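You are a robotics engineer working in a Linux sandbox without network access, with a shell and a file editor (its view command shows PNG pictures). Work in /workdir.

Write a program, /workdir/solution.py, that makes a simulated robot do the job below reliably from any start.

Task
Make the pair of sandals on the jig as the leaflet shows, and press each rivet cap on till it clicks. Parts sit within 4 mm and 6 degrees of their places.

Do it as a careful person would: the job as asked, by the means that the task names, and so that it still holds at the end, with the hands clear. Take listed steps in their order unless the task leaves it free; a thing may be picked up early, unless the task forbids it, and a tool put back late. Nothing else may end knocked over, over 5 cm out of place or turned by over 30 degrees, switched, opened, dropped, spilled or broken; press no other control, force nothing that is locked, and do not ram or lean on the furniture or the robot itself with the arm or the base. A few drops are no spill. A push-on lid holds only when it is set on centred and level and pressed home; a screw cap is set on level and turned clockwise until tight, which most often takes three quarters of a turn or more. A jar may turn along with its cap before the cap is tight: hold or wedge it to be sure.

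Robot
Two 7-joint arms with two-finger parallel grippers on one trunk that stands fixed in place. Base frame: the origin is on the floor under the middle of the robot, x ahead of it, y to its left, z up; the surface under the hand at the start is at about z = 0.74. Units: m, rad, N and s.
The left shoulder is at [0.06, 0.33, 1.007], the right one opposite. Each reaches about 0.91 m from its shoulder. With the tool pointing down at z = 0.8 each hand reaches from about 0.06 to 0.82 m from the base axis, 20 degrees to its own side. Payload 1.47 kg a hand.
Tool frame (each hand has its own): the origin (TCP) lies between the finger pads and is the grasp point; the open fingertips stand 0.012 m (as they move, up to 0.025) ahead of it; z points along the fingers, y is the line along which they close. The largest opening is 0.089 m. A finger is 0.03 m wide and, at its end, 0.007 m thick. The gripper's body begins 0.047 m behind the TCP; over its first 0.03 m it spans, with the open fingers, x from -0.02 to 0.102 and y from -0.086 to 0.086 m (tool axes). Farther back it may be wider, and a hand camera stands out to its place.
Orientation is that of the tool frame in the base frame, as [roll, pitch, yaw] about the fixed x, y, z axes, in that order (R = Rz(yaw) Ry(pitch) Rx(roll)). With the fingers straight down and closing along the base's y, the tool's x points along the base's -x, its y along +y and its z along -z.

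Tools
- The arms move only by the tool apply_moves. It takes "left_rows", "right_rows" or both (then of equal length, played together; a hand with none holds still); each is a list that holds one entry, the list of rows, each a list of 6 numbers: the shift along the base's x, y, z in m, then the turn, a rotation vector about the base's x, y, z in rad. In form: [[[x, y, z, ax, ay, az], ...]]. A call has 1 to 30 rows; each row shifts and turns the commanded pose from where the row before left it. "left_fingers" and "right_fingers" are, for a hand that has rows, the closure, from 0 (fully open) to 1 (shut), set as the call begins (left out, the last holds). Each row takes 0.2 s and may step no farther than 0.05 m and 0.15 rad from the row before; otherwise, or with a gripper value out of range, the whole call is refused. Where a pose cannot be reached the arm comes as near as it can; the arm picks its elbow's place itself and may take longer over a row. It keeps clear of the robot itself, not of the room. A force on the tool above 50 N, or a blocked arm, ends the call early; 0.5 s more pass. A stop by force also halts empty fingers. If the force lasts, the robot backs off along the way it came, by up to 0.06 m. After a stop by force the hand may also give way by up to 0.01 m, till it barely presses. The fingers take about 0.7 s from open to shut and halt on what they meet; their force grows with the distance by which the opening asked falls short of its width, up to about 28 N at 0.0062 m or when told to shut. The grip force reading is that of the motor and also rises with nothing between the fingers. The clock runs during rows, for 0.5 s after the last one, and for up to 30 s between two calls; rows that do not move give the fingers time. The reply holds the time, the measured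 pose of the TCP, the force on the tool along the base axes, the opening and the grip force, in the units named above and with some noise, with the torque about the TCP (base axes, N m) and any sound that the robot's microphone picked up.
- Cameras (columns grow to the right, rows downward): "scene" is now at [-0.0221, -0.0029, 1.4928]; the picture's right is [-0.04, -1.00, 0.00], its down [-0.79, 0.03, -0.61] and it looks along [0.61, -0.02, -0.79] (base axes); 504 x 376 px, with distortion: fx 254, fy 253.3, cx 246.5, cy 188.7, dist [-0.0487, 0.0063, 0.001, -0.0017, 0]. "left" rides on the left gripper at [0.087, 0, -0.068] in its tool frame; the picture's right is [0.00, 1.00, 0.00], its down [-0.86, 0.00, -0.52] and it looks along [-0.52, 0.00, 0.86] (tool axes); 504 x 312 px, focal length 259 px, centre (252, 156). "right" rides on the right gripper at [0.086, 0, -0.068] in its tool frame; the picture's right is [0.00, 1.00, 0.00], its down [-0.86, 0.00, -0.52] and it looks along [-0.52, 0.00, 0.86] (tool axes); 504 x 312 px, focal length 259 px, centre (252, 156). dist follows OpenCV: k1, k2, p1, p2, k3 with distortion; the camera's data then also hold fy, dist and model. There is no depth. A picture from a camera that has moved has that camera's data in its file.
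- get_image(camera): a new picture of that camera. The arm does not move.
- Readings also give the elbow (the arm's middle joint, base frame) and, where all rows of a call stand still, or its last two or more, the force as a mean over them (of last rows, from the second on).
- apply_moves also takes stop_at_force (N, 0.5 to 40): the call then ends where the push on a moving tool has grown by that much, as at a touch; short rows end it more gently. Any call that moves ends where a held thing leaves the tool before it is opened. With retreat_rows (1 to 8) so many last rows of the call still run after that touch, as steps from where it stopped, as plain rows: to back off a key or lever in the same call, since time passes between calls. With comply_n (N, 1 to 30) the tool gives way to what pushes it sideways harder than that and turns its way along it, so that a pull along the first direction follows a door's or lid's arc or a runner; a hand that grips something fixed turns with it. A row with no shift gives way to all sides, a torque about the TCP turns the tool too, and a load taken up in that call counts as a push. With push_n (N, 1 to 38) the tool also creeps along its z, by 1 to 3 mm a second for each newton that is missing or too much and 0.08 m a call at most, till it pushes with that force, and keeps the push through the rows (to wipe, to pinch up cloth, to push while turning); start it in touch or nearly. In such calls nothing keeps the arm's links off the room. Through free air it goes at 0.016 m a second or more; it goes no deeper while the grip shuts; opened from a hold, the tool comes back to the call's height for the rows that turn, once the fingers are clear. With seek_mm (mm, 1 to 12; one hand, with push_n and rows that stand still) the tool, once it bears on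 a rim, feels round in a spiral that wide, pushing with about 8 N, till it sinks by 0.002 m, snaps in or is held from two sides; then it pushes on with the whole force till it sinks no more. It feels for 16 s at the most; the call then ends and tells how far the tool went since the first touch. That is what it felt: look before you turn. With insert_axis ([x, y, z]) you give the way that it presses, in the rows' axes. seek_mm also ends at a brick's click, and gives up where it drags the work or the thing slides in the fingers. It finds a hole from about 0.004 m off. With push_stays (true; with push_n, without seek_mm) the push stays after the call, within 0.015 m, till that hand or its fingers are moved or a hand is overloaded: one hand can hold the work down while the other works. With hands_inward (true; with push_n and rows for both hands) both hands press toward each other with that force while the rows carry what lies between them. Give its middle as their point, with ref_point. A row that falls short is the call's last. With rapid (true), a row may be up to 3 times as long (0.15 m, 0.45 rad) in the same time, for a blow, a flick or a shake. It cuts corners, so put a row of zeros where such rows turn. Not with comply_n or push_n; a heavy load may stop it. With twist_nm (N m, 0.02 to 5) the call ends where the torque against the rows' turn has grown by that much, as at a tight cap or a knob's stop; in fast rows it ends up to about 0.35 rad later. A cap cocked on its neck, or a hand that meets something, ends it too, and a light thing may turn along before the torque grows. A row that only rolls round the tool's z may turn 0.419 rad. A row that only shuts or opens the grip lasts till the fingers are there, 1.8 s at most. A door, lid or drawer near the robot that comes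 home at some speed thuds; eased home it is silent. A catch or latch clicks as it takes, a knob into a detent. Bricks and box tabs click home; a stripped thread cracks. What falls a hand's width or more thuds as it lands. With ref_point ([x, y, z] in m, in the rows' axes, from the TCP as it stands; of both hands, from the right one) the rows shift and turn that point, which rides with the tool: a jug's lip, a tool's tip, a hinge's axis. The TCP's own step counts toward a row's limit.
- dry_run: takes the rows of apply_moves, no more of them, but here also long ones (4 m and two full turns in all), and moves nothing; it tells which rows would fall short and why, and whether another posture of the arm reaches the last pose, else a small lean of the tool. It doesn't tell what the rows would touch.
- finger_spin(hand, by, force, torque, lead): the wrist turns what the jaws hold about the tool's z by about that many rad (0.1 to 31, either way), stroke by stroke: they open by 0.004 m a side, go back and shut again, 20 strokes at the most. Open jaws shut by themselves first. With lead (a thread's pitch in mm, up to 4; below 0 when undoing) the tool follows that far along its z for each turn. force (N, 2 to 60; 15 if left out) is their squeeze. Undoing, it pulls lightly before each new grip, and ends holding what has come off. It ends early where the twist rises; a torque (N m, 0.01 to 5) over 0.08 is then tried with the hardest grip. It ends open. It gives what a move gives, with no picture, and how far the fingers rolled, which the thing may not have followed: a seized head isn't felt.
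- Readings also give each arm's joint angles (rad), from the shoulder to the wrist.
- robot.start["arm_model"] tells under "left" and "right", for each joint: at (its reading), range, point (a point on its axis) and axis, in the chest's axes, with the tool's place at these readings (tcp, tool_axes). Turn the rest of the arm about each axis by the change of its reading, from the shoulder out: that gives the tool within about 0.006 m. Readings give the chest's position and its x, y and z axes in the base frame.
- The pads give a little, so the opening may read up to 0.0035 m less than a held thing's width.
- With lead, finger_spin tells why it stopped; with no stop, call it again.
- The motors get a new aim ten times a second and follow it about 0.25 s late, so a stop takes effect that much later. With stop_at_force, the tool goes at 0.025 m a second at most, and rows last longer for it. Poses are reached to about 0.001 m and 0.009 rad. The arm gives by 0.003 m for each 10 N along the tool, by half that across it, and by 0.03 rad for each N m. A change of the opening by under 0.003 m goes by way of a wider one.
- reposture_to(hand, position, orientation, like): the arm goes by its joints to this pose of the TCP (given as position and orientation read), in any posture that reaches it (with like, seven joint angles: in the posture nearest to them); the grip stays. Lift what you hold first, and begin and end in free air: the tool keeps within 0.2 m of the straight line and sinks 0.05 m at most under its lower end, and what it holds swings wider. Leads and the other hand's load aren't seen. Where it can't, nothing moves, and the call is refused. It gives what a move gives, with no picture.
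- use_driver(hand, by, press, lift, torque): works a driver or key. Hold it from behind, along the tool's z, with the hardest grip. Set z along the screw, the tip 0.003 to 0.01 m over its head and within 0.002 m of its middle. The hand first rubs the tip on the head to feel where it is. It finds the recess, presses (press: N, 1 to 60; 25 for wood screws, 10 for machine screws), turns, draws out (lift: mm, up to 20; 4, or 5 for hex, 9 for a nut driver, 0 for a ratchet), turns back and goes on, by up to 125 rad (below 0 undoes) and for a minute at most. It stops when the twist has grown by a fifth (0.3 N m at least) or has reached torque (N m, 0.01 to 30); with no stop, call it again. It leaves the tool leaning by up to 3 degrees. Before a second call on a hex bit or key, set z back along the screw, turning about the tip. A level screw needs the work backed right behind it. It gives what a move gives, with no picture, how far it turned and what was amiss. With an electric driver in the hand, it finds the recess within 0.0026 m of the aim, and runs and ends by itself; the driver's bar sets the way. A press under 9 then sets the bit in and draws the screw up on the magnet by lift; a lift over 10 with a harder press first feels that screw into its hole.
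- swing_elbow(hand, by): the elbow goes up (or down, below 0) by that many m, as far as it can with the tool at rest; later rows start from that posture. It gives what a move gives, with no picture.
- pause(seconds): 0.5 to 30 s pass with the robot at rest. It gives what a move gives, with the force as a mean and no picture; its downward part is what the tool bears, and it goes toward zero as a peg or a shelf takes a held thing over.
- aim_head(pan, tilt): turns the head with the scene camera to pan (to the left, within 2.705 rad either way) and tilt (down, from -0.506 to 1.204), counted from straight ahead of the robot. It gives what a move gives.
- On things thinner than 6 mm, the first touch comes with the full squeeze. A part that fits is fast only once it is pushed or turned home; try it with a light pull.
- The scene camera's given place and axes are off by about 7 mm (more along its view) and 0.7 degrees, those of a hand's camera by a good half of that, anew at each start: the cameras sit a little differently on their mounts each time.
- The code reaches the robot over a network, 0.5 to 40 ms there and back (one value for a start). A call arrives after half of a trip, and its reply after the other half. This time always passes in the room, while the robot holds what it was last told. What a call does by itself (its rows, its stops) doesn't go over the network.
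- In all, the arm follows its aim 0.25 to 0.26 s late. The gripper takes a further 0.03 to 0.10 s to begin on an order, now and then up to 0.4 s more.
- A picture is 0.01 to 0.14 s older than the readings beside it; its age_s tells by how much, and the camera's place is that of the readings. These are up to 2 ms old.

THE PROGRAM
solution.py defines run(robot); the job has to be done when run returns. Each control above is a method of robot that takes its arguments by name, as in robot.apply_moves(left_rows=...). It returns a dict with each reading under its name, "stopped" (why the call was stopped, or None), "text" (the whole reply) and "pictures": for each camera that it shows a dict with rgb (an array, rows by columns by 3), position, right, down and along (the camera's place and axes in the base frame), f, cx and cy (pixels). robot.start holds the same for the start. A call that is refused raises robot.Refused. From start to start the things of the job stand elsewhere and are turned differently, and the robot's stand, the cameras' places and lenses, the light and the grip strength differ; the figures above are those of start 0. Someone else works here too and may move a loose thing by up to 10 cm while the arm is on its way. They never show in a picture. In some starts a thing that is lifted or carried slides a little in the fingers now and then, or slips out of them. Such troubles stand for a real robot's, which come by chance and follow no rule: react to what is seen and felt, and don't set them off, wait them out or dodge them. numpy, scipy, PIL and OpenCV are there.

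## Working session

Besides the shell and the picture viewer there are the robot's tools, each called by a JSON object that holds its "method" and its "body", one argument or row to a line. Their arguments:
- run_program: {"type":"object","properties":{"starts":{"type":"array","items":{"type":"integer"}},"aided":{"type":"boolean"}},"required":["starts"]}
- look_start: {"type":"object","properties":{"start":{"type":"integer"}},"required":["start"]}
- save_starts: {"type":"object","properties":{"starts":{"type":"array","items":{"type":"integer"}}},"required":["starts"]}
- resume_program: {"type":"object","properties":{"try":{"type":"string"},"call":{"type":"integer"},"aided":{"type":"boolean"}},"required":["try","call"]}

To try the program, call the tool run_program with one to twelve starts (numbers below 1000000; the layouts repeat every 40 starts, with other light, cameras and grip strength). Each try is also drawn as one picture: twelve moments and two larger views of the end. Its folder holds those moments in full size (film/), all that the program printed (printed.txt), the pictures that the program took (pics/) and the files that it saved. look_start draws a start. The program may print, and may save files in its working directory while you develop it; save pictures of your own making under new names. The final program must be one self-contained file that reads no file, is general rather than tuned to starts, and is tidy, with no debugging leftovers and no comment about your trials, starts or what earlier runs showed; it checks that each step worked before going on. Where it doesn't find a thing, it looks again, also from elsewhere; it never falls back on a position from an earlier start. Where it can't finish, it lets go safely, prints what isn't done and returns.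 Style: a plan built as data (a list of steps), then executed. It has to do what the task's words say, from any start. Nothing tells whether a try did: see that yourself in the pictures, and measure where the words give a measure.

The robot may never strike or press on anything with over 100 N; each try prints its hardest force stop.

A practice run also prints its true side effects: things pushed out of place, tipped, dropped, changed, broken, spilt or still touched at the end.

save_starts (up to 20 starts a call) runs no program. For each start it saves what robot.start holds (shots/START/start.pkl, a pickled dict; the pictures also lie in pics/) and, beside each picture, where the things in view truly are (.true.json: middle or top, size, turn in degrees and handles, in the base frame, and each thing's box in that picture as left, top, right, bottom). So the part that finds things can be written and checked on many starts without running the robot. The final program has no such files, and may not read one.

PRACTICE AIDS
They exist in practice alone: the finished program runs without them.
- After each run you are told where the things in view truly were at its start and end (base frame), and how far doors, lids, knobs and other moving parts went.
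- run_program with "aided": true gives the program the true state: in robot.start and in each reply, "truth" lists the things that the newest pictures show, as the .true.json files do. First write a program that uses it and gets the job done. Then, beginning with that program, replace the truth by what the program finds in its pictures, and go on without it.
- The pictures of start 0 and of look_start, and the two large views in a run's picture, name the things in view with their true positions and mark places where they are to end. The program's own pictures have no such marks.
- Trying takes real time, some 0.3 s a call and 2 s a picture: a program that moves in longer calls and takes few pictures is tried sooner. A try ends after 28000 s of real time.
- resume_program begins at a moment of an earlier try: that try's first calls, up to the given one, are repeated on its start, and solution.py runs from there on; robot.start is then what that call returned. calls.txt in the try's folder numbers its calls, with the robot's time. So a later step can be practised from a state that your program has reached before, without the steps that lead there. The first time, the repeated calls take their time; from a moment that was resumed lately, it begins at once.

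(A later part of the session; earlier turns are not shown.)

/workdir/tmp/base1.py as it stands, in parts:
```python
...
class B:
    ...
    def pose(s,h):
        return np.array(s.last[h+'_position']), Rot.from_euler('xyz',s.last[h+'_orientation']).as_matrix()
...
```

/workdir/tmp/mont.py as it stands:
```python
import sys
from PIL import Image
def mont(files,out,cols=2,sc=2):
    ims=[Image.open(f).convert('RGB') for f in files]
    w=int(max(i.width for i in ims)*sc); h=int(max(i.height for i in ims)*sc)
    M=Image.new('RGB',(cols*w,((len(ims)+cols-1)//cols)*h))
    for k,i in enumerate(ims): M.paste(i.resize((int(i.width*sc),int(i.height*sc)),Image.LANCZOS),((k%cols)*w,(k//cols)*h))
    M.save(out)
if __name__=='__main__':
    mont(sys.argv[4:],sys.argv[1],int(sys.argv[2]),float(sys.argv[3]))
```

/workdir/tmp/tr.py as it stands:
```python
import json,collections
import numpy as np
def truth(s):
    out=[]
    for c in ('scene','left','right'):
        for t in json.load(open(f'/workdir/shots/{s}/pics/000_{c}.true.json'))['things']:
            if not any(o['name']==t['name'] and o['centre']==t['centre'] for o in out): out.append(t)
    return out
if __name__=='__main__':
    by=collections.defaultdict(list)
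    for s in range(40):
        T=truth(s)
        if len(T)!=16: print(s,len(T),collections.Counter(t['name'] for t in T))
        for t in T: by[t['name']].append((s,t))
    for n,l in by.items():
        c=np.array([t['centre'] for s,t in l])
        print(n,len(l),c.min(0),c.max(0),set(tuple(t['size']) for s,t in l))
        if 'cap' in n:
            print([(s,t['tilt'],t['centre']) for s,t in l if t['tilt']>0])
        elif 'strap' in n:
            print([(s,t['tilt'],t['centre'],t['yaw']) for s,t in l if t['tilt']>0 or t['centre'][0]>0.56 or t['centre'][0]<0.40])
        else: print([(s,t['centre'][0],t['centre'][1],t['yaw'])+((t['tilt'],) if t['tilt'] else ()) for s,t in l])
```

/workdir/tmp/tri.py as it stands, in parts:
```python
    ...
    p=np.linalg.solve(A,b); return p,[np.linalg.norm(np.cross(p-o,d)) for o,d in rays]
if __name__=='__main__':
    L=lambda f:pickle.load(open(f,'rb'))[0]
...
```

```bash
mkdir -p /workdir/src; cd /workdir; cat > src/kin.py <<'E'
import numpy as np
from scipy.spatial.transform import Rotation

UP = np.array([0.0, 0.0, 1.0])
DOWN = np.diag([-1.0, 1.0, -1.0])


def turn(vector):
    return Rotation.from_rotvec(vector).as_matrix()


def turn_of(matrix):
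    return Rotation.from_matrix(matrix).as_rotvec()


def about_z(angle):
    return turn([0.0, 0.0, angle])


def attitude(yaw, lean=0.0):
    """Tool axes: fingers down, turned by yaw; lean > 0 brings the camera's side up."""
    return about_z(yaw) @ turn([0.0, lean, 0.0]) @ DOWN


def wrap(angle):
    return (angle + np.pi) % (2 * np.pi) - np.pi


def unit(vector):
    return vector / np.maximum(np.linalg.norm(vector, axis=-1, keepdims=True), 1e-12)


class Pose:
    """A rigid placement: axes R and origin p."""

    def __init__(self, p=(0.0, 0.0, 0.0), R=np.eye(3)):
        self.p, self.R = np.array(p, float), np.array(R, float)

    def __matmul__(self, other):
        return Pose(self.R @ other.p + self.p, self.R @ other.R)

    def __call__(self, points):
        return np.asarray(points) @ self.R.T + self.p

    def inv(self):
        return Pose(-self.R.T @ self.p, self.R.T)

    def shifted(self, by):
        return Pose(self.p + by, self.R)

    def raised(self, by):
        return self.shifted(UP * by)

    def nudged(self, step):
        """Shifted by step[:3] and turned about its own origin by step[3:], in the outer axes."""
        return Pose(self.p + step[:3], turn(step[3:]) @ self.R)

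    def step_to(self, other):
        return np.r_[other.p - self.p, turn_of(other.R @ self.R.T)]

    @property
    def yaw(self):
        return np.arctan2(self.R[1, 0], self.R[0, 0])

    @property
    def tilt(self):
        return np.arccos(np.clip(self.R[2, 2], -1, 1))


class Chain:
    """Kinematics of one arm, to choose postures that keep its links off the furniture."""

    SWIVELS = np.linspace(-1.6, 1.6, 17)
    HAND_BALLS = np.array([[0, 0, -0.09, 0.045], [0, 0, -0.15, 0.05], [0.085, 0, -0.07, 0.025],
                           [0, 0.055, -0.06, 0.03], [0, -0.055, -0.06, 0.03], [0, 0, -0.005, 0.02]])

    def __init__(self, model, chest):
        self.at = np.array(model["at"])
        self.low, self.high = np.array(model["range"]).T
        self.points = np.array(model["point"]) + chest
        self.axes = unit(np.array(model["axis"]))
        self.tool = Pose(np.array(model["tcp"]) + chest, turn(turn_of(np.array(model["tool_axes"]).T)))
        self.cross = np.array([np.cross(np.eye(3), axis) for axis in self.axes])

    def forward(self, q):
        """Joint points, joint axes, tool origin and tool axes for each row of joint angles."""
        R, p = np.tile(np.eye(3), (len(q), 1, 1)), np.zeros((len(q), 3))
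        points, axes = [], []
        for i, K in enumerate(self.cross):
            points.append(R @ self.points[i] + p)
            axes.append(R @ self.axes[i])
            a = (q[:, i] - self.at[i])[:, None, None]
            R = R @ (np.eye(3) + np.sin(a) * K + (1 - np.cos(a)) * K @ K)
            p = points[-1] - R @ self.points[i]
        return np.stack(points, 1), np.stack(axes, 1), R @ self.tool.p + p, R @ self.tool.R

    def balls(self, q):
        """Centres and radii of balls that cover the links and the hand."""
        points, _, p, R = self.forward(q)
        shoulder, elbow, wrist, head = points[:, 1], points[:, 3], points[:, 5], points[:, 6]
        links = [(shoulder + elbow) / 2, elbow, (2 * elbow + wrist) / 3, (elbow + 2 * wrist) / 3, wrist,
                 head - 0.08 * R[:, :, 2]]
        hand = np.einsum("nij,kj->nki", R, self.HAND_BALLS[:, :3]) + p[:, None]
        radii = np.r_[0.09, 0.09, 0.08, 0.07, 0.07, 0.06, self.HAND_BALLS[:, 3]]
        return np.concatenate([np.stack(links, 1), hand], 1), radii

    def postures(self, pose):
        """Elbow-up joint angles that reach the pose, one for each swivel of the arm that does."""
        reach = pose.p - 0.25 * pose.R[:, 2] - self.points[0]
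        q = np.tile([0.0, 0.3, 0.0, 1.6, 0.0, 1.2, 0.0], (len(self.SWIVELS), 1))
        q[:, 2] = self.SWIVELS
        q[:, 0] = np.arctan2(reach[1], reach[0]) * self.axes[0, 2] - 0.8 * self.SWIVELS
        _, axes, _, R = self.forward(q)
        q[:, 6] = np.arctan2(np.einsum("ni,ni->n", np.cross(R[:, :, 1], pose.R[:, 1]), axes[:, 6]),
                             R[:, :, 1] @ pose.R[:, 1])
        free = [0, 1, 3, 4, 5, 6]
        for _ in range(30):
            points, axes, p, R = self.forward(q)
            error = np.c_[pose.p - p, 0.3 * turn_of(pose.R @ R.transpose(0, 2, 1))]
            miss = np.linalg.norm(error, axis=1)
            if miss.max() < 2e-4:
                break
            J = np.concatenate([np.cross(axes, p[:, None] - points), 0.3 * axes], 2)[:, free]
            step = np.linalg.solve(J @ J.transpose(0, 2, 1) + 2e-5 * np.eye(6), J @ error[:, :, None])[:, :, 0]
            q[:, free] += step * np.minimum(1, 0.4 / np.abs(step).max(1, keepdims=True))
            q[:, 3] = np.maximum(q[:, 3], 0.45)
        q[:, [4, 6]] = wrap(q[:, [4, 6]])
        return q[(miss < 5e-4) & (q > self.low + 0.06).all(1) & (q < self.high - 0.06).all(1)]

    def strain(self, q):
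        """How far each posture is from an easy one."""
        spare = np.minimum(q - self.low, self.high - q)
        spare[:, 3] = np.minimum(spare[:, 3], q[:, 3] - 0.4)
        return 0.5 * q[:, 2] ** 2 + 0.1 * q[:, 4] ** 2 + 12 * (np.maximum(0, 0.45 - spare) ** 2).sum(1)
E
cat > tmp/t.py <<'E'
import sys,pickle,time; sys.path.insert(0,'src')
from kin import *
d=pickle.load(open('shots/0/start.pkl','rb'))
np.set_printoptions(precision=3,suppress=True,linewidth=150)
for h,sg in(('right',-1),('left',1)):
    c=Chain(d['arm_model'][h],np.array(d['chest position']))
    if h=='right':
        print(c.forward(np.array([[1.052, 0.728, -0.757, 1.557, 0.545, 1.08, -2.983]]))[2:])
        for q4 in (0,0.2,0.3,0.36,0.4,0.5,0.6,0.8):
            P=c.forward(np.array([[0,0,0,q4,0,0,0.]]))[0][0]; print(q4,np.linalg.norm(P[5]-P[1]))
    for p,yaw,lean in [([0.64,0.06,0.8],0,0),([0.64,0.06,0.8],1.57,0),([0.64,0.06,0.8],-1.57,0),([0.695,0.01,0.82],1.57,0),([0.65,0.33,0.8],0,0),([0.65,0.4,0.8],0,0),([0.22,0.1,0.78],0,0),([0.22,0.35,0.78],0,0),([0.4,0.2,0.78],3.14,1.2),([0.4,0.2,0.78],1.57,1.2),([0.5,0.2,0.78],2.4,1.2)]:
        t=time.time();q=c.postures(Pose([p[0],p[1]*sg,p[2]],attitude(yaw*sg,lean)))
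        print(h,p,yaw,lean,len(q),q[c.strain(q).argmin()] if len(q) else None,round(time.time()-t,3))
E
python3 tmp/t.py
```

```text
(array([[ 0.599, -0.05 ,  0.85 ]]), array([[[-1.   ,  0.   , -0.002],
        [ 0.   ,  1.   , -0.001],
        [ 0.002, -0.001, -1.   ]]]))
0 0.6359822480232745
0.2 0.6455996818088796
0.3 0.6480097652320868
0.36 0.648683885796289
0.4 0.6488111979735532
0.5 0.6480019359548227
0.6 0.6455840432241601
0.8 0.635951130379779
right [0.64, 0.06, 0.8] 0 0 12 [ 0.288  0.771  0.2    1.429 -0.17   0.958 -2.611] 0.022
right [0.64, 0.06, 0.8] 1.57 0 17 [ 0.436  0.76   0.     1.432  0.     0.95  -1.136] 0.021
right [0.64, 0.06, 0.8] -1.57 0 17 [0.436 0.76  0.    1.432 0.    0.95  2.007] 0.023
right [0.695, 0.01, 0.82] 1.57 0 17 [ 0.467  1.097  0.     0.772  0.     1.272 -1.105] 0.023
right [0.65, 0.33, 0.8] 0 0 14 [ 0.767  0.906 -1.     1.656  0.854  1.074  2.643] 0.025
right [0.65, 0.4, 0.8] 0 0 14 [ 0.517  0.796 -0.8    1.654  0.663  0.983  2.625] 0.023
right [0.22, 0.1, 0.78] 0 0 15 [ 0.963 -0.215  0.     2.92   0.     0.437 -2.179] 0.091
right [0.22, 0.35, 0.78] 0 0 0 None 0.087
right [0.4, 0.2, 0.78] 3.14 1.2 3 [ 1.928  0.478 -1.     2.884 -2.313  0.894 -2.846] 0.085
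right [0.4, 0.2, 0.78] 1.57 1.2 12 [-1.273  0.777  1.     2.527  0.762  0.745 -2.579] 0.088
right [0.5, 0.2, 0.78] 2.4 1.2 6 [ 1.13   0.667 -1.     2.683  2.532  1.447 -2.633] 0.103
left [0.64, 0.06, 0.8] 0 0 12 [ 0.289  0.771  0.2    1.428 -0.17   0.959 -2.61 ] 0.018
left [0.64, 0.06, 0.8] 1.57 0 17 [ 0.436  0.761  0.     1.431 -0.     0.95  -1.136] 0.024
left [0.64, 0.06, 0.8] -1.57 0 17 [ 0.436  0.761  0.     1.431 -0.     0.95   2.008] 0.021
left [0.695, 0.01, 0.82] 1.57 0 17 [ 0.467  1.099  0.     0.769 -0.     1.273 -1.105] 0.015
left [0.65, 0.33, 0.8] 0 0 14 [-0.767  0.906  1.     1.656 -0.854  1.074 -2.643] 0.019
left [0.65, 0.4, 0.8] 0 0 14 [ 0.517  0.796 -0.8    1.654  0.663  0.984  2.626] 0.011
left [0.22, 0.1, 0.78] 0 0 15 [ 0.964 -0.214  0.     2.919  0.     0.437 -2.178] 0.079
left [0.22, 0.35, 0.78] 0 0 0 None 0.058
left [0.4, 0.2, 0.78] 3.14 1.2 3 [ 1.929  0.478 -1.     2.884 -2.313  0.894 -2.846] 0.044
left [0.4, 0.2, 0.78] 1.57 1.2 12 [-1.272  0.778  1.     2.527  0.763  0.744 -2.579] 0.049
left [0.5, 0.2, 0.78] 2.4 1.2 6 [ 1.131  0.667 -1.     2.683  2.533  1.447 -2.632] 0.043
```

```bash
cd /workdir; cat src/kin.py > solution.py; cat >> solution.py <<'E'
import pickle,time
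from PIL import Image
np.set_printoptions(precision=3,suppress=True,linewidth=150)
class B:
    def __init__(s,robot):
        s.r=robot; s.last=robot.start
        s.ch={h:Chain(robot.start['arm_model'][h],np.array(robot.start['chest position'])) for h in('left','right')}
    def pose(s,h): return Pose(s.last[h+'_position'], Rotation.from_euler('xyz',s.last[h+'_orientation']).as_matrix())
    def fly(s,h,P):
        c=s.ch[h]; q=c.postures(P); q0=np.array(s.last[h+'_joint angles'])
        if not len(q): print('unreachable',P.p); return False
        q=q[(c.strain(q)+0.02*np.abs(q-q0).sum(1)).argmin()]
        t=time.time(); t0=s.last['time']
        try: s.last=s.r.reposture_to(hand=h,position=P.p.tolist(),orientation=Rotation.from_matrix(P.R).as_euler('xyz').tolist(),like=q.tolist())
        except s.r.Refused as e: print('refused',e); return False
        print('fly',h,P.p,'err',np.round(P.step_to(s.pose(h))*1e3,1),'dq',np.round(s.last[h+'_joint angles']-q,2),'moved',np.round(np.abs(q-q0).max(),2),s.last['stopped'],round(s.last['time']-t0,1),round(time.time()-t,1),{k:v for k,v in s.last.items() if k not in s.r.start and 'allow' not in k and k!='truth'})
        return True
    def rows(s,h,d,n=1,hold=0):
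        s.last=s.r.apply_moves(**{h+'_rows':[[list(map(float,np.array(d)/n))]*n+[[0.]*6]*hold]})
    def look(s,h,tgt,dist,yaw,tilt,name,safe=0.86):
        R=attitude(yaw,tilt)
        p=np.array(tgt)-R@np.array([-0.517,0,0.856])*dist-R@np.array([0.086,0,-0.068])
        dz=max(0,safe-p[2])
        if not s.fly(h,Pose(p+UP*dz,R)): return
        s.rows(h,[0,0,-dz,0,0,0],2,2)
        print('   ',name,np.round(Pose(p,R).step_to(s.pose(h))*1e3,1))
        s.snap(h,name)
        if dz: s.rows(h,[0,0,dz,0,0,0],2)
    def snap(s,cam,name):
        r=s.r.get_image(camera=cam)
        pic=dict(r['pictures'][cam])
        pickle.dump((pic,{k:v for k,v in s.last.items() if k!='pictures'},r.get('truth')),open(f'{name}.pkl','wb'))
        Image.fromarray(pic['rgb']).save(f'{name}.png')
def run(robot):
    b=B(robot); D=np.radians
    J=[0.64,0.005,0.769]
    b.fly('left',Pose([0.35,0.40,1.0],attitude(0.5)))
    for h,sg in (('right',-1),('left',1)):
        for i,(t,d,yaw,tilt) in enumerate([([0.6,0,0.769],0.24,0,0.2),(J,0.22,0,0),(J,0.22,0,-0.3),(J,0.2,90,0.54),(J,0.22,90,0),(J,0.24,180,0.54),(J,0.24,180,0.1),([0.64,sg*0.06,0.769],0.17,180,0.54),(J,0.22,-45,0.0)]):
            b.look(h,t,d,D(yaw)*sg,tilt,f'jig_{h}{i}')
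        if h=='right':
            for i,(t,d,yaw,tilt) in enumerate([([0.65,-0.2,0.76],0.2,-90,0.54),([0.61,-0.2,0.76],0.17,-180,0.54),([0.69,-0.2,0.76],0.17,-180,0.54),([0.65,-0.2,0.76],0.17,0,-0.4),([0.65,-0.2,0.76],0.17,-90,-0.2)]):
                b.look(h,t,d,D(yaw),tilt,f'sole{i}')
            for i,(t,d,yaw,tilt) in enumerate([([0.65,-0.332,0.76],0.19,-90,0.2),([0.61,-0.332,0.76],0.16,-180,0.54),([0.69,-0.332,0.76],0.16,-180,0.54),([0.65,-0.332,0.76],0.17,0,-0.4),([0.65,-0.332,0.76],0.17,-90,-0.2)]):
                b.look(h,t,d,D(yaw),tilt,f'bed{i}')
            for i,(d,yaw,tilt) in enumerate([(0.15,0,0.54),(0.13,0,0),(0.13,0,-0.3),(0.13,-90,0)]):
                b.look(h,[0.457,-0.189,0.754],d,D(yaw),tilt,f'cap{i}')
            b.fly(h,Pose([0.35,-0.33,1.0],attitude(-0.5)))
    h='left'
    for i,(d,yaw,tilt) in enumerate([(0.19,5,0.54),(0.17,5,0),(0.17,5,-0.5),(0.17,95,0),(0.17,50,-0.2)]):
        b.look(h,[0.474,0.165,0.765],d,D(yaw),tilt,f'brown{i}')
    for i,(d,yaw,tilt) in enumerate([(0.17,119,0.54),(0.16,119,0),(0.16,119,-0.3),(0.16,29,0),(0.16,-61,-0.5),(0.16,70,-0.2)]):
        b.look(h,[0.464,0.377,0.76],d,D(yaw),tilt,f'red{i}')
    for i,(d,yaw,tilt) in enumerate([(0.15,0,0.54),(0.13,0,0),(0.13,0,-0.3),(0.13,90,0),(0.13,180,0)]):
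        b.look(h,[0.41,0.059,0.746],d,D(yaw),tilt,f'side{i}')
E
```

```text
(no output)
```

{"method": "run_program", "body": {
  "starts": [0],
  "aided": true
}}

```text
start 0: the program ran to its end; ended at 222 s after 178 calls; force stops 0; side effects: none; picture: runs/008_start0/film.png
truly, at the start (base frame, m): left-foot sandal sole middle [0.623, 0.248, 0.764], turned -91.0 degrees; left-foot cork footbed middle [0.709, 0.391, 0.754], turned 83.0 degrees; red toe strap middle [0.464, 0.377, 0.763], turned 29.0 degrees; brown instep strap middle [0.474, 0.165, 0.772], turned -85.0 degrees; right-foot sandal sole middle [0.65, -0.2, 0.764], turned -90.0 degrees; right-foot cork footbed middle [0.65, -0.332, 0.754], turned -90.0 degrees; red toe strap middle [0.439, -0.378, 0.76], turned -132.0 degrees; brown instep strap middle [0.469, -0.268, 0.772], turned -173.0 degrees; rivet cap middle [0.415, -0.016, 0.745], turned 85.0 degrees; rivet cap middle [0.408, 0.161, 0.745], turned 162.0 degrees; rivet cap middle [0.525, 0.166, 0.754], turned -128.0 degrees; rivet cap middle [0.444, 0.006, 0.754], turned -84.0 degrees; rivet cap middle [0.431, -0.08, 0.745], turned -12.0 degrees; rivet cap middle [0.525, -0.346, 0.754], turned -124.0 degrees; rivet cap middle [0.41, 0.059, 0.746], turned -83.0 degrees; rivet cap middle [0.457, -0.189, 0.754], turned -112.0 degrees
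truly, at the end (base frame, m): left-foot sandal sole middle [0.623, 0.248, 0.764], turned -91.0 degrees; red toe strap middle [0.464, 0.377, 0.763], turned 29.0 degrees; brown instep strap middle [0.474, 0.165, 0.772], turned -85.0 degrees; right-foot sandal sole middle [0.65, -0.2, 0.764], turned -90.0 degrees; right-foot cork footbed middle [0.65, -0.332, 0.754], turned -90.0 degrees; red toe strap middle [0.439, -0.378, 0.76], turned -132.0 degrees; brown instep strap middle [0.469, -0.268, 0.772], turned -173.0 degrees; rivet cap middle [0.415, -0.016, 0.745], turned 85.0 degrees; rivet cap middle [0.408, 0.161, 0.745], turned 162.0 degrees; rivet cap middle [0.444, 0.006, 0.754], turned -84.0 degrees; rivet cap middle [0.431, -0.08, 0.745], turned -12.0 degrees; rivet cap middle [0.525, -0.346, 0.754], turned -124.0 degrees; rivet cap middle [0.41, 0.059, 0.746], turned -83.0 degrees; rivet cap middle [0.457, -0.189, 0.754], turned -112.0 degrees; sandal making board middle [0.605, 0.005, 0.744], turned -90.0 degrees; sandal jig middle [0.64, 0.005, 0.759], turned -90.0 degrees
162 0.86 ] err [-0.3  0.2  0.4  0.3  1.   0.5] dq [ 0.   -0.   -0.    0.    0.01  0.   -0.01] moved 0.86 None 1.8 1.9 {}
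    brown2 [-0.5 -0.1 -0.3  0.3  1.   0.5]
fly left [0.474 0.163 0.86 ] err [0.1 0.2 0.2 1.9 1.8 3.5] dq [-0.18  0.    0.18 -0.   -0.02  0.    0.02] moved 0.88 None 1.7 2.0 {}
    brown3 [-0.3 -0.2 -0.2  4.  -0.2  0.5]
fly left [0.463 0.152 0.86 ] err [ 0.5  0.  -0.2  3.3 -0.7 -4.8] dq [-0.24  0.    0.24 -0.   -0.02  0.    0.01] moved 0.48 None 1.3 1.5 {}
    brown4 [-0.1 -0.5  0.7  1.8  0.6  0.2]
fly left [0.445 0.41  0.86 ] err [0.  0.8 0.4 0.2 1.7 4.8] dq [ 0.03  0.   -0.03 -0.   -0.    0.    0.  ] moved 1.08 None 2.0 2.3 {}
    red0 [-0.2 -0.3 -0.8  2.   2.7  0.8]
fly left [0.462 0.38  0.86 ] err [ 0.5  0.1  0.3  2.7 -4.9 -2.3] dq [-0.17 -0.    0.17  0.    0.01 -0.01 -0.01] moved 0.88 None 1.7 2.0 {}
    red1 [ 0.1  0.3  0.5  0.8 -1.4 -0.3]
fly left [0.472 0.362 0.86 ] err [ 0.5 -0.1 -0.1 -0.1 -1.8 -2.8] dq [-0.01 -0.    0.01  0.   -0.   -0.   -0.  ] moved 0.37 None 1.1 1.9 {}
    red2 [-0.3  0.7  1.1 -0.1 -1.8 -2.8]
fly left [0.467 0.379 0.86 ] err [ 0.3  0.2 -0.6  0.4  2.5 -3.6] dq [-0.16  0.01  0.16 -0.    0.01  0.   -0.01] moved 1.92 None 2.9 3.2 {}
    red3 [ 0.4  0.7  0.   0.4  2.5 -1.6]
fly left [0.449 0.403 0.86 ] err [ 0.   0.1 -0.4  1.1  0.   0.3] dq [ 0.11  0.   -0.11  0.   -0.01 -0.01  0.01] moved 3.89 None 5.1 5.6 {}
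    red4 [ 0.3  0.  -0.2  1.1  0.  -1.7]
fly left [0.46  0.367 0.86 ] err [ 0.3 -0.1  0.4 -0.7  0.9 -2. ] dq [ 0.01  0.   -0.01 -0.   -0.    0.   -0.  ] moved 2.85 None 3.9 5.0 {}
    red5 [-0.8  0.1 -0.  -0.7  0.9 -0. ]
fly left [0.448 0.059 0.86 ] err [ 0.2  1.6  0.1 -0.5 -2.   1.9] dq [-0.03  0.    0.03  0.01 -0.01 -0.    0.01] moved 0.9 None 2.5 3.0 {}
    side0 [ 0.2  0.9  0.  -0.5 -2.   1.9]
fly left [0.429 0.059 0.86 ] err [ 0.2 -0.4  0.3 -1.6 -0.   1.6] dq [-0.04 -0.    0.04  0.   -0.   -0.    0.  ] moved 0.64 None 1.5 2.3 {}
    side1 [ 0.2 -0.1 -0.2 -1.6  0.  -0.4]
fly left [0.415 0.059 0.86 ] err [-0.1  0.2 -0.3 -1.5  0.  -2.1] dq [-0.08  0.    0.08  0.    0.   -0.01 -0.01] moved 0.41 None 1.2 1.7 {}
    side2 [-0.5  0.   0.1 -1.5  2.  -2.1]
fly left [0.41  0.078 0.86 ] err [ 0.6  0.   0.3 -3.   0.6 -2.2] dq [-0.09 -0.    0.09  0.   -0.   -0.   -0.  ] moved 1.16 None 2.0 3.1 {}
    side3 [ 0.2 -1.3  0.5 -2.  -1.6 -3.2]
fly left [0.391 0.059 0.86 ] err [ 0.3 -0.5  0.4  1.6 -4.   2. ] dq [-0.05  0.    0.05 -0.   -0.    0.    0.01] moved 1.64 None 2.6 3.3 {}
    side4 [ 0.8 -1.  -0.5  1.6 -4.   0. ]
```

```bash
cd /workdir; cat > tmp/cal0.py <<'E'
import sys,pickle,glob; sys.path.insert(0,'/workdir/src')
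from kin import *
import cv2
from scipy.ndimage import map_coordinates
from scipy.optimize import least_squares
np.set_printoptions(precision=4,suppress=True,linewidth=150)
RUN='/workdir/runs/008_start0/'
def load(n,run=RUN):
    pic,rd,tr=pickle.load(open(run+n+'.pkl','rb'))
    R=np.stack([pic['right'],pic['down'],pic['along']],1); R=turn(turn_of(R))
    return dict(rgb=pic['rgb'],cam=Pose(pic['position'],R),f=pic['f'],rd=rd,truth=tr)
def campose(v,x): return v['cam']@Pose(x[:3],turn(x[3:6]))
def proj(v,x,P):
    c=campose(v,x).inv()(P); f=v['f']*(1+x[6]); r2=(c[...,0]**2+c[...,1]**2)/c[...,2]**2
    return c[...,:2]/c[...,2:]*f*(1+x[7]*r2)[...,None]+[251.5,155.5]
def edges(v,uv,n,score,L):
    s=np.arange(-L,L+.01,0.25)
    t=n[:,::-1]*[1,-1]; im=v['rgb'].astype(np.float32)
    P=0
    for k in(-1,0,1):
        xy=(uv[:,None]+s[None,:,None]*n[:,None]+k*t[:,None]).astype(np.float32)
        P=P+cv2.remap(im,xy[...,0],xy[...,1],cv2.INTER_LINEAR)/3
    S=score(P); g=S[:,:-6]-S[:,6:]; i=g.argmax(1); ok=(i>3)&(i<g.shape[1]-4); i=np.clip(i,4,g.shape[1]-5); r=np.arange(len(uv))
    w=np.stack([np.maximum(g[r,i+k]-0.5*g[r,i],0) for k in range(-4,5)],1); off=(w*np.arange(-4,5)).sum(1)/(w.sum(1)+1e-9)
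    ok&=(uv[:,0]>L+2)&(uv[:,0]<501-L)&(uv[:,1]>L+2)&(uv[:,1]<309-L)
    return s[i+3]+off*0.25,np.where(ok,g[r,i],0),P
def rect(v,x,z,x0,x1,y0,y1,res=0.0002):
    X,Y=np.meshgrid(np.arange(x0,x1,res),np.arange(y1,y0,-res))
    uv=proj(v,x,np.stack([X,Y,X*0+z],-1)).astype(np.float32)
    return cv2.remap(v['rgb'],uv[...,0],uv[...,1],cv2.INTER_CUBIC)
if __name__=='__main__':
  cal={}
  for h in('right','left'):
    V=[load(f.split('/')[-1][:-4]) for f in sorted(glob.glob(RUN+f'jig_{h}*.pkl'))]
    t=np.linspace(-.97,.97,60); o=np.ones_like(t)
    U=np.concatenate([np.c_[o,t],np.c_[-o,t],np.c_[t,o],np.c_[t,-o]]); N=np.repeat([[1,0,0],[-1,0,0],[0,1,0],[0,-1,0.]],60,0)
    def pts(x): return Pose([0.64+x[8],0.005+x[9],0.769+x[10]],turn(x[11:14]))(np.c_[U*[0.118+x[14],0.128+x[15]],0*U[:,0]])
    x=np.zeros(16)
    for L in(14,8,4,3,3):
        obs=[]
        for v in V:
            P=pts(x); uv=proj(v,x,P); T=np.cross(UP,N); t2=unit(proj(v,x,P+T*1e-4)-uv); n=t2[:,::-1]*[1,-1]; n*=np.sign(((proj(v,x,P+N*1e-4)-uv)*n).sum(1))[:,None]
            d,g,Pr=edges(v,uv,n,lambda P:P[...,2]-P[...,0]*0.6,L)
            ok=(g>15)&(Pr[:,0,2]>Pr[:,0,0]*1.1)&(Pr[:,0,2]>50)&(Pr[:,-1].max(1)>50)
            obs.append((ok,uv+n*d[:,None],n))
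        def res(x): return np.concatenate([((proj(v,x,pts(x))-m)*n).sum(1)[ok] for v,(ok,m,n) in zip(V,obs)])
        r=least_squares(res,x,loss='soft_l1',f_scale=0.3,x_scale=1e-3); x=r.x
    print(h,len(V),len(r.fun),np.median(np.abs(r.fun)),'\n',x*1e3, '\n',np.sqrt(np.diag(np.linalg.inv(r.jac.T@r.jac)))*300)
    cal[h]=x
  pickle.dump(cal,open('/workdir/tmp/cal0.pkl','wb'))
E
python3 tmp/cal0.py; grep -c . runs/008_start0/printed.txt; grep -i "refus\|unreach" runs/008_start0/printed.txt
```

```text
right 9 1386 0.2818084540162253 
 [ 0.4673 -2.2749 -4.8114 -6.473   3.678   4.1652 -6.3667 -3.3025  0.3722  0.5854 -0.1403 -2.2369 -2.5266 -3.302   0.3742  0.2432] 
 [0.1154 0.1345 0.2555 0.4107 0.3994 0.6303 0.967  0.8573 0.0201 0.0329 0.1049 0.4269 0.2731 0.636  0.1102 0.1137]
left 9 1243 0.1943154163209519 
 [-0.8862  1.965   4.3924 -9.6068 -4.0763  4.0848 -0.7259 -5.2893  0.4887  0.079  -0.3185  1.2938  0.0025 -5.1405  0.2787  0.2593] 
 [0.1033 0.1275 0.2826 0.4387 0.3627 0.5007 1.0038 1.0841 0.0319 0.0317 0.0957 0.3562 0.3078 0.5296 0.1082 0.1092]
98
```

```bash
cd /workdir; cat >> tmp/cal0.py <<'E'
    for v,(ok,m,n) in zip(V,obs):
        e=((proj(v,x,pts(x))-m)*n).sum(1)
        print(' '.join('%5.2f/%4.2f(%2d)'%(np.median(e[k*60:k*60+60][o]),np.std(e[k*60:k*60+60][o]),o.sum()) if (o:=ok[k*60:k*60+60]).sum()>3 else ' '*14 for k in range(4)))
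E
python3 tmp/cal0.py
```

```text
  File "/workdir/tmp/cal0.py", line 51
    for v,(ok,m,n) in zip(V,obs):
IndentationError: unexpected indent
```

```bash
cd /workdir; sed -i "/pickle.dump(cal/d" tmp/cal0.py; echo "  pickle.dump(cal,open('/workdir/tmp/cal0.pkl','wb'))" >> tmp/cal0.py; python3 tmp/cal0.py
```

```text
right 9 1386 0.2818084540162253 
 [ 0.4673 -2.2749 -4.8114 -6.473   3.678   4.1652 -6.3667 -3.3025  0.3722  0.5854 -0.1403 -2.2369 -2.5266 -3.302   0.3742  0.2432] 
 [0.1154 0.1345 0.2555 0.4107 0.3994 0.6303 0.967  0.8573 0.0201 0.0329 0.1049 0.4269 0.2731 0.636  0.1102 0.1137]
-0.64/0.76(53) -0.05/0.26(60) -0.22/0.36(36) -0.18/0.22(34)
-0.26/0.68(50)                 0.00/0.43(46)  0.10/0.26(46)
 0.24/0.46(53) -0.11/0.11(60) -0.14/0.58(52)  0.07/0.47(48)
 0.66/0.43(45)  0.06/0.28(45)                              
-0.27/0.38(40) -0.46/0.31(41)                -0.27/0.65(48)
-0.34/0.35(58)  0.05/0.13(46)  0.23/0.28(46) -0.43/0.14(47)
 0.11/0.11(60)  0.36/0.32(51)  0.01/0.19(45)  0.40/0.27(45)
                                             -0.04/0.20(53)
-0.17/0.57(46)  0.24/0.21(40)  0.04/0.56(54)  0.06/0.23(38)
left 9 1243 0.1943154163209519 
 [-0.8862  1.965   4.3924 -9.6068 -4.0763  4.0848 -0.7259 -5.2893  0.4887  0.079  -0.3185  1.2938  0.0025 -5.1405  0.2787  0.2593] 
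 [0.1033 0.1275 0.2826 0.4387 0.3627 0.5007 1.0038 1.0841 0.0319 0.0317 0.0957 0.3562 0.3078 0.5296 0.1082 0.1092]
 0.44/0.61(59)  0.01/0.16(60) -0.01/0.26(33)  0.07/0.16(33)
-0.66/0.52(53)                 0.13/0.24(42) -0.24/0.16(42)
-0.02/0.28(60)                -0.20/0.39(47)  0.20/0.27(48)
 0.00/0.41(41)  0.02/0.12(40)                              
-0.16/0.33(38) -0.01/0.14(38)  0.01/0.32(57)               
 0.00/0.18(60)  0.01/0.17(48)  0.04/0.21(43)  0.00/0.20(43)
                0.04/0.18(53) -0.08/0.13(44)  0.06/0.14(44)
                               0.19/0.18(35)               
 0.06/0.71(58) -0.03/0.18(37) -0.05/0.24(36) -0.17/0.39(51)
```

```bash
cd /workdir; sed -i '/print(. ..join/d' tmp/cal0.py; python3 - <<'E'
s=open('tmp/cal0.py').read()
s=s.replace("        e=((proj(v,x,pts(x))-m)*n).sum(1)\n","        e=((proj(v,x,pts(x))-m)*n).sum(1); allE.append(np.where(ok,e,np.nan))\n").replace("  cal={}\n","  cal={}; allE=[]\n")
s+='''  im=np.full((18*50,240*5,3),255,np.uint8)
  for j,e in enumerate(allE):
    cv2.line(im,(0,j*50+25),(1200,j*50+25),(200,200,200))
    for i,a in enumerate(e):
        if np.isfinite(a): cv2.circle(im,(i*5,int(j*50+25-np.clip(a,-1.2,1.2)*20)),2,[(255,0,0),(0,0,255)][(i//60)%2],-1)
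  cv2.imwrite('/workdir/tmp/a.png',im)
'''
open('tmp/cal0.py','w').write(s)
E
python3 tmp/cal0.py >/dev/null; python3 tmp/mont.py tmp/b.png 3 1 runs/008_start0/jig_right?.png
```

```text
(no output)
```

View /workdir/tmp/a.png

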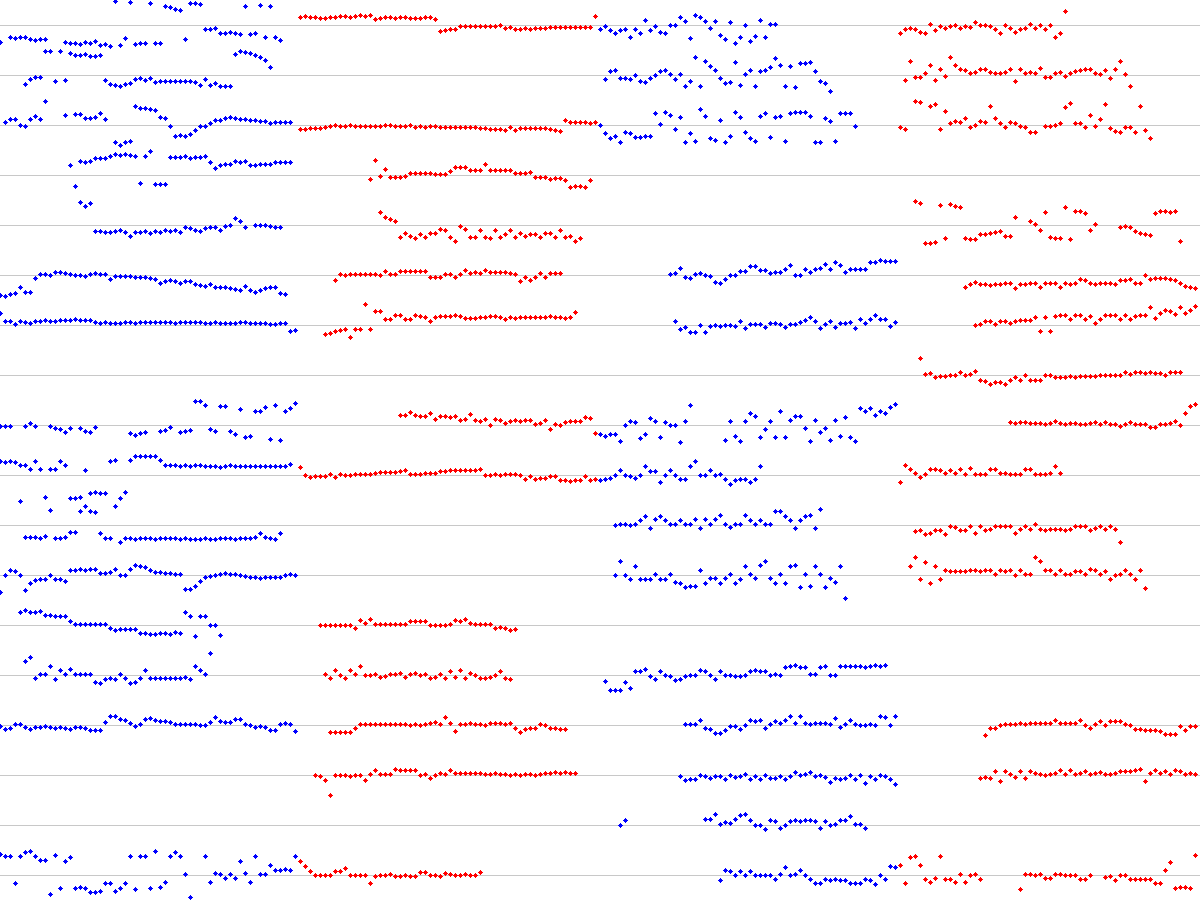

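View /workdir/tmp/b.png

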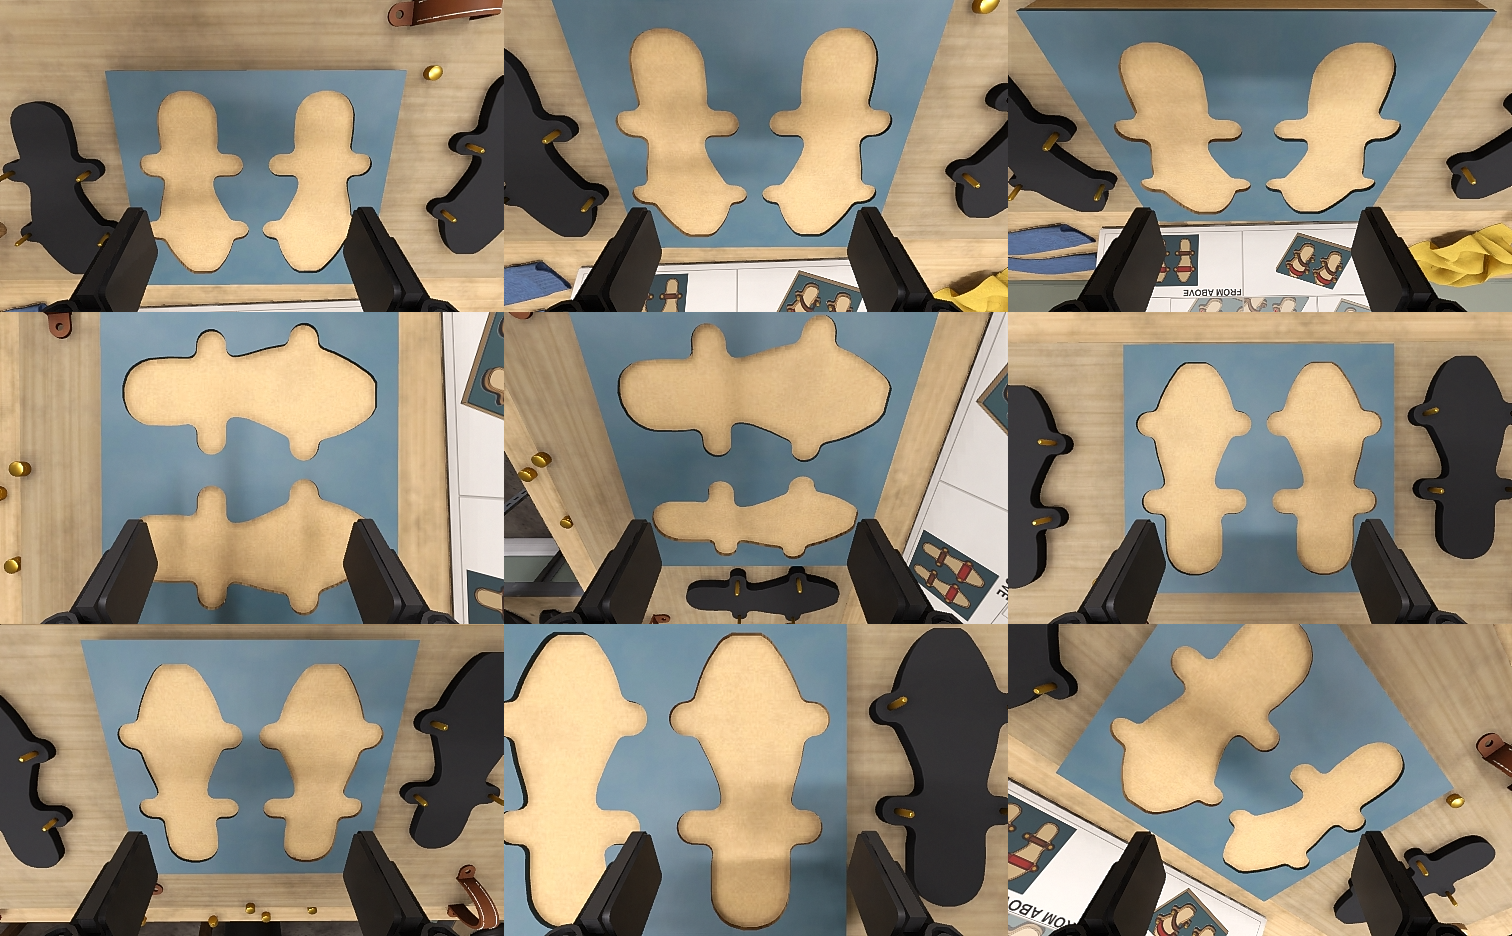

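```bash
cd /workdir; cat > tmp/col.py <<'E'
import sys,pickle; sys.path[:0]=['/workdir/src','/workdir/tmp']
from kin import *
from tr import truth
import cv2
np.set_printoptions(precision=2,suppress=True,linewidth=170)
rows={}
tiles=[]
for s in range(40):
    d=pickle.load(open(f'shots/{s}/start.pkl','rb')); T=truth(s)
    soles=[t['centre'] for t in T if 'sole' in t['name']]
    J=np.array([round((soles[0][0]+soles[1][0])/2/0.05)*0.05-0.01,round((soles[0][1]+soles[1][1])/2/0.05)*0.05+0.005,0.769])
    if s==0: J[:2]=0.64,0.005
    for c in('left','right'):
        p=d['pictures'][c]; R=np.stack([p['right'],p['down'],p['along']],1)
        def col(P,r=1):
            q=(np.array(P)-p['position'])@R; u=q[:2]/q[2]*p['f']+[251.5,155.5]
            if not(5<u[0]<498 and 5<u[1]<200): return None
            u=np.round(u).astype(int); return np.median(p['rgb'][u[1]-r:u[1]+r+1,u[0]-r:u[0]+r+1].reshape(-1,3),0)
        W=[col([J[0]+dx,J[1]+dy,0.749]) for dx in(-0.18,-0.16,-0.14) for dy in np.arange(-.35,.36,.05)]; W=[w for w in W if w is not None]
        if len(W)<5: continue
        w=np.median(W,0); rows.setdefault('woodraw',[]).append(w)
        g=np.array([160,140,105.])/w
        def add(n,x):
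            if x is not None: rows.setdefault(n,[]).append(x*g)
        add('blue',col(J+[-0.09,0,0]));add('recess',col(J+[-0.06,0.06,0]));add('recess',col(J+[-0.06,-0.06,0]))
        add('table',col([J[0]-0.15,J[1]+0.45,0.74]))
        for t in T:
            P=np.array(t['centre'])
            if t.get('tilt',0)>10: continue
            if 'red toe' in t['name']: add('red',col(P+[0,0,0.014]))
            if 'brown' in t['name']: add('brown',col(P+[0,0,0.023]))
            if 'sole' in t['name']: add('sole',col(P))
            if 'footbed' in t['name']: add('cream',col(P+[0,0,0.005]))
            if 'cap' in t['name']: add('cap',col(P,2))
        if c=='right' and s<24: tiles.append(p['rgb'][::2,::2])
    if s<3: print([ (d['pictures'][c]['f']) for c in ('left','right','scene')])
for n,v in rows.items():
    v=np.array(v)+1; f=np.c_[v,np.log(v[:,0]/v[:,1]),np.log(v[:,1]/v[:,2])]
    print(n,len(v),*np.percentile(f,[3,20,50,80,97],axis=0))
cv2.imwrite('tmp/a.png',np.vstack([np.hstack(tiles[i:i+6]) for i in range(0,24,6)])[...,::-1])
E
python3 tmp/col.py
```

```text
[259.3, 259.3, 254.0]
[259.3, 259.3, 235.2]
[259.3, 259.3, 226.2]
woodraw 67 [109.95  89.    63.     0.08   0.21] [124.8  103.8   79.1    0.13   0.25] [139.   118.    91.     0.16   0.28] [156.4  133.8  101.4    0.19   0.32] [166.51 142.04 110.06   0.23   0.37]
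blue 66 [ 74.64  96.38 103.4   -0.28  -0.1 ] [ 81.49 103.22 109.18  -0.25  -0.08] [ 90.79 113.73 121.17  -0.22  -0.07] [ 99.46 121.36 129.08  -0.2   -0.06] [123.46 149.87 137.27  -0.15   0.01]
recess 131 [168.32 145.1  104.17   0.09   0.27] [190.28 160.81 109.73   0.14   0.34] [204.73 176.37 122.27   0.16   0.37] [218.84 188.38 131.71   0.17   0.38] [235.27 203.57 146.84   0.18   0.41]
table 27 [146.92  57.89  45.87   0.1    0.18] [196.68 165.02 124.1    0.12   0.26] [206.   179.36 134.08   0.14   0.27] [224.59 194.36 147.62   0.15   0.3 ] [233.22 210.23 159.99   1.19   0.34]
red 53 [153.63  40.64  30.94   0.9    0.12] [166.87  51.49  41.09   0.99   0.15] [182.76  64.23  52.91   1.1    0.18] [204.39  73.77  63.04   1.2    0.23] [216.91  85.76  75.78   1.34   0.31]
brown 62 [91.58 57.21 31.    0.33  0.3 ] [115.21  67.86  41.32   0.46   0.39] [125.13  76.59  48.17   0.5    0.45] [134.86  82.83  54.35   0.54   0.51] [144.53  97.3   72.92   0.59   0.64]
cap 284 [112.12  89.2   29.01   0.1    0.28] [142.1  118.24  51.24   0.13   0.44] [170.91 141.51  72.09   0.17   0.76] [221.85 189.11  96.56   0.22   1.  ] [262.83 234.75 121.56   0.28   1.32]
sole 92 [31.76 31.3  31.55 -0.05 -0.05] [38.67 38.21 38.04 -0.02 -0.02] [43.13 42.18 41.88  0.   -0.  ] [47.18 47.12 47.67  0.03  0.02] [51.64 51.7  51.89  0.06  0.06]
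cream 60 [203.39 181.65 141.57   0.05   0.18] [218.39 197.67 155.9    0.07   0.2 ] [232.42 214.38 172.78   0.08   0.22] [251.99 233.68 191.87   0.1    0.24] [276.71 255.89 210.41   0.12   0.27]Traceback (most recent call last):
  File "/workdir/tmp/col.py", line 40, in <module>
    cv2.imwrite('tmp/a.png',np.vstack([np.hstack(tiles[i:i+6]) for i in range(0,24,6)])[...,::-1])
                            ~~~~~~~~~^^^^^^^^^^^^^^^^^^^^^^^^^^^^^^^^^^^^^^^^^^^^^^^^^^
    return _nx.concatenate(arrs, 0, dtype=dtype, casting=casting)
           ~~~~~~~~~~~~~~~^^^^^^^^^^^^^^^^^^^^^^^^^^^^^^^^^^^^^^^
ValueError: all the input array dimensions except for the concatenation axis must match exactly, but along dimension 1, the array at index 0 has size 1512 and the array at index 3 has size 1008
```

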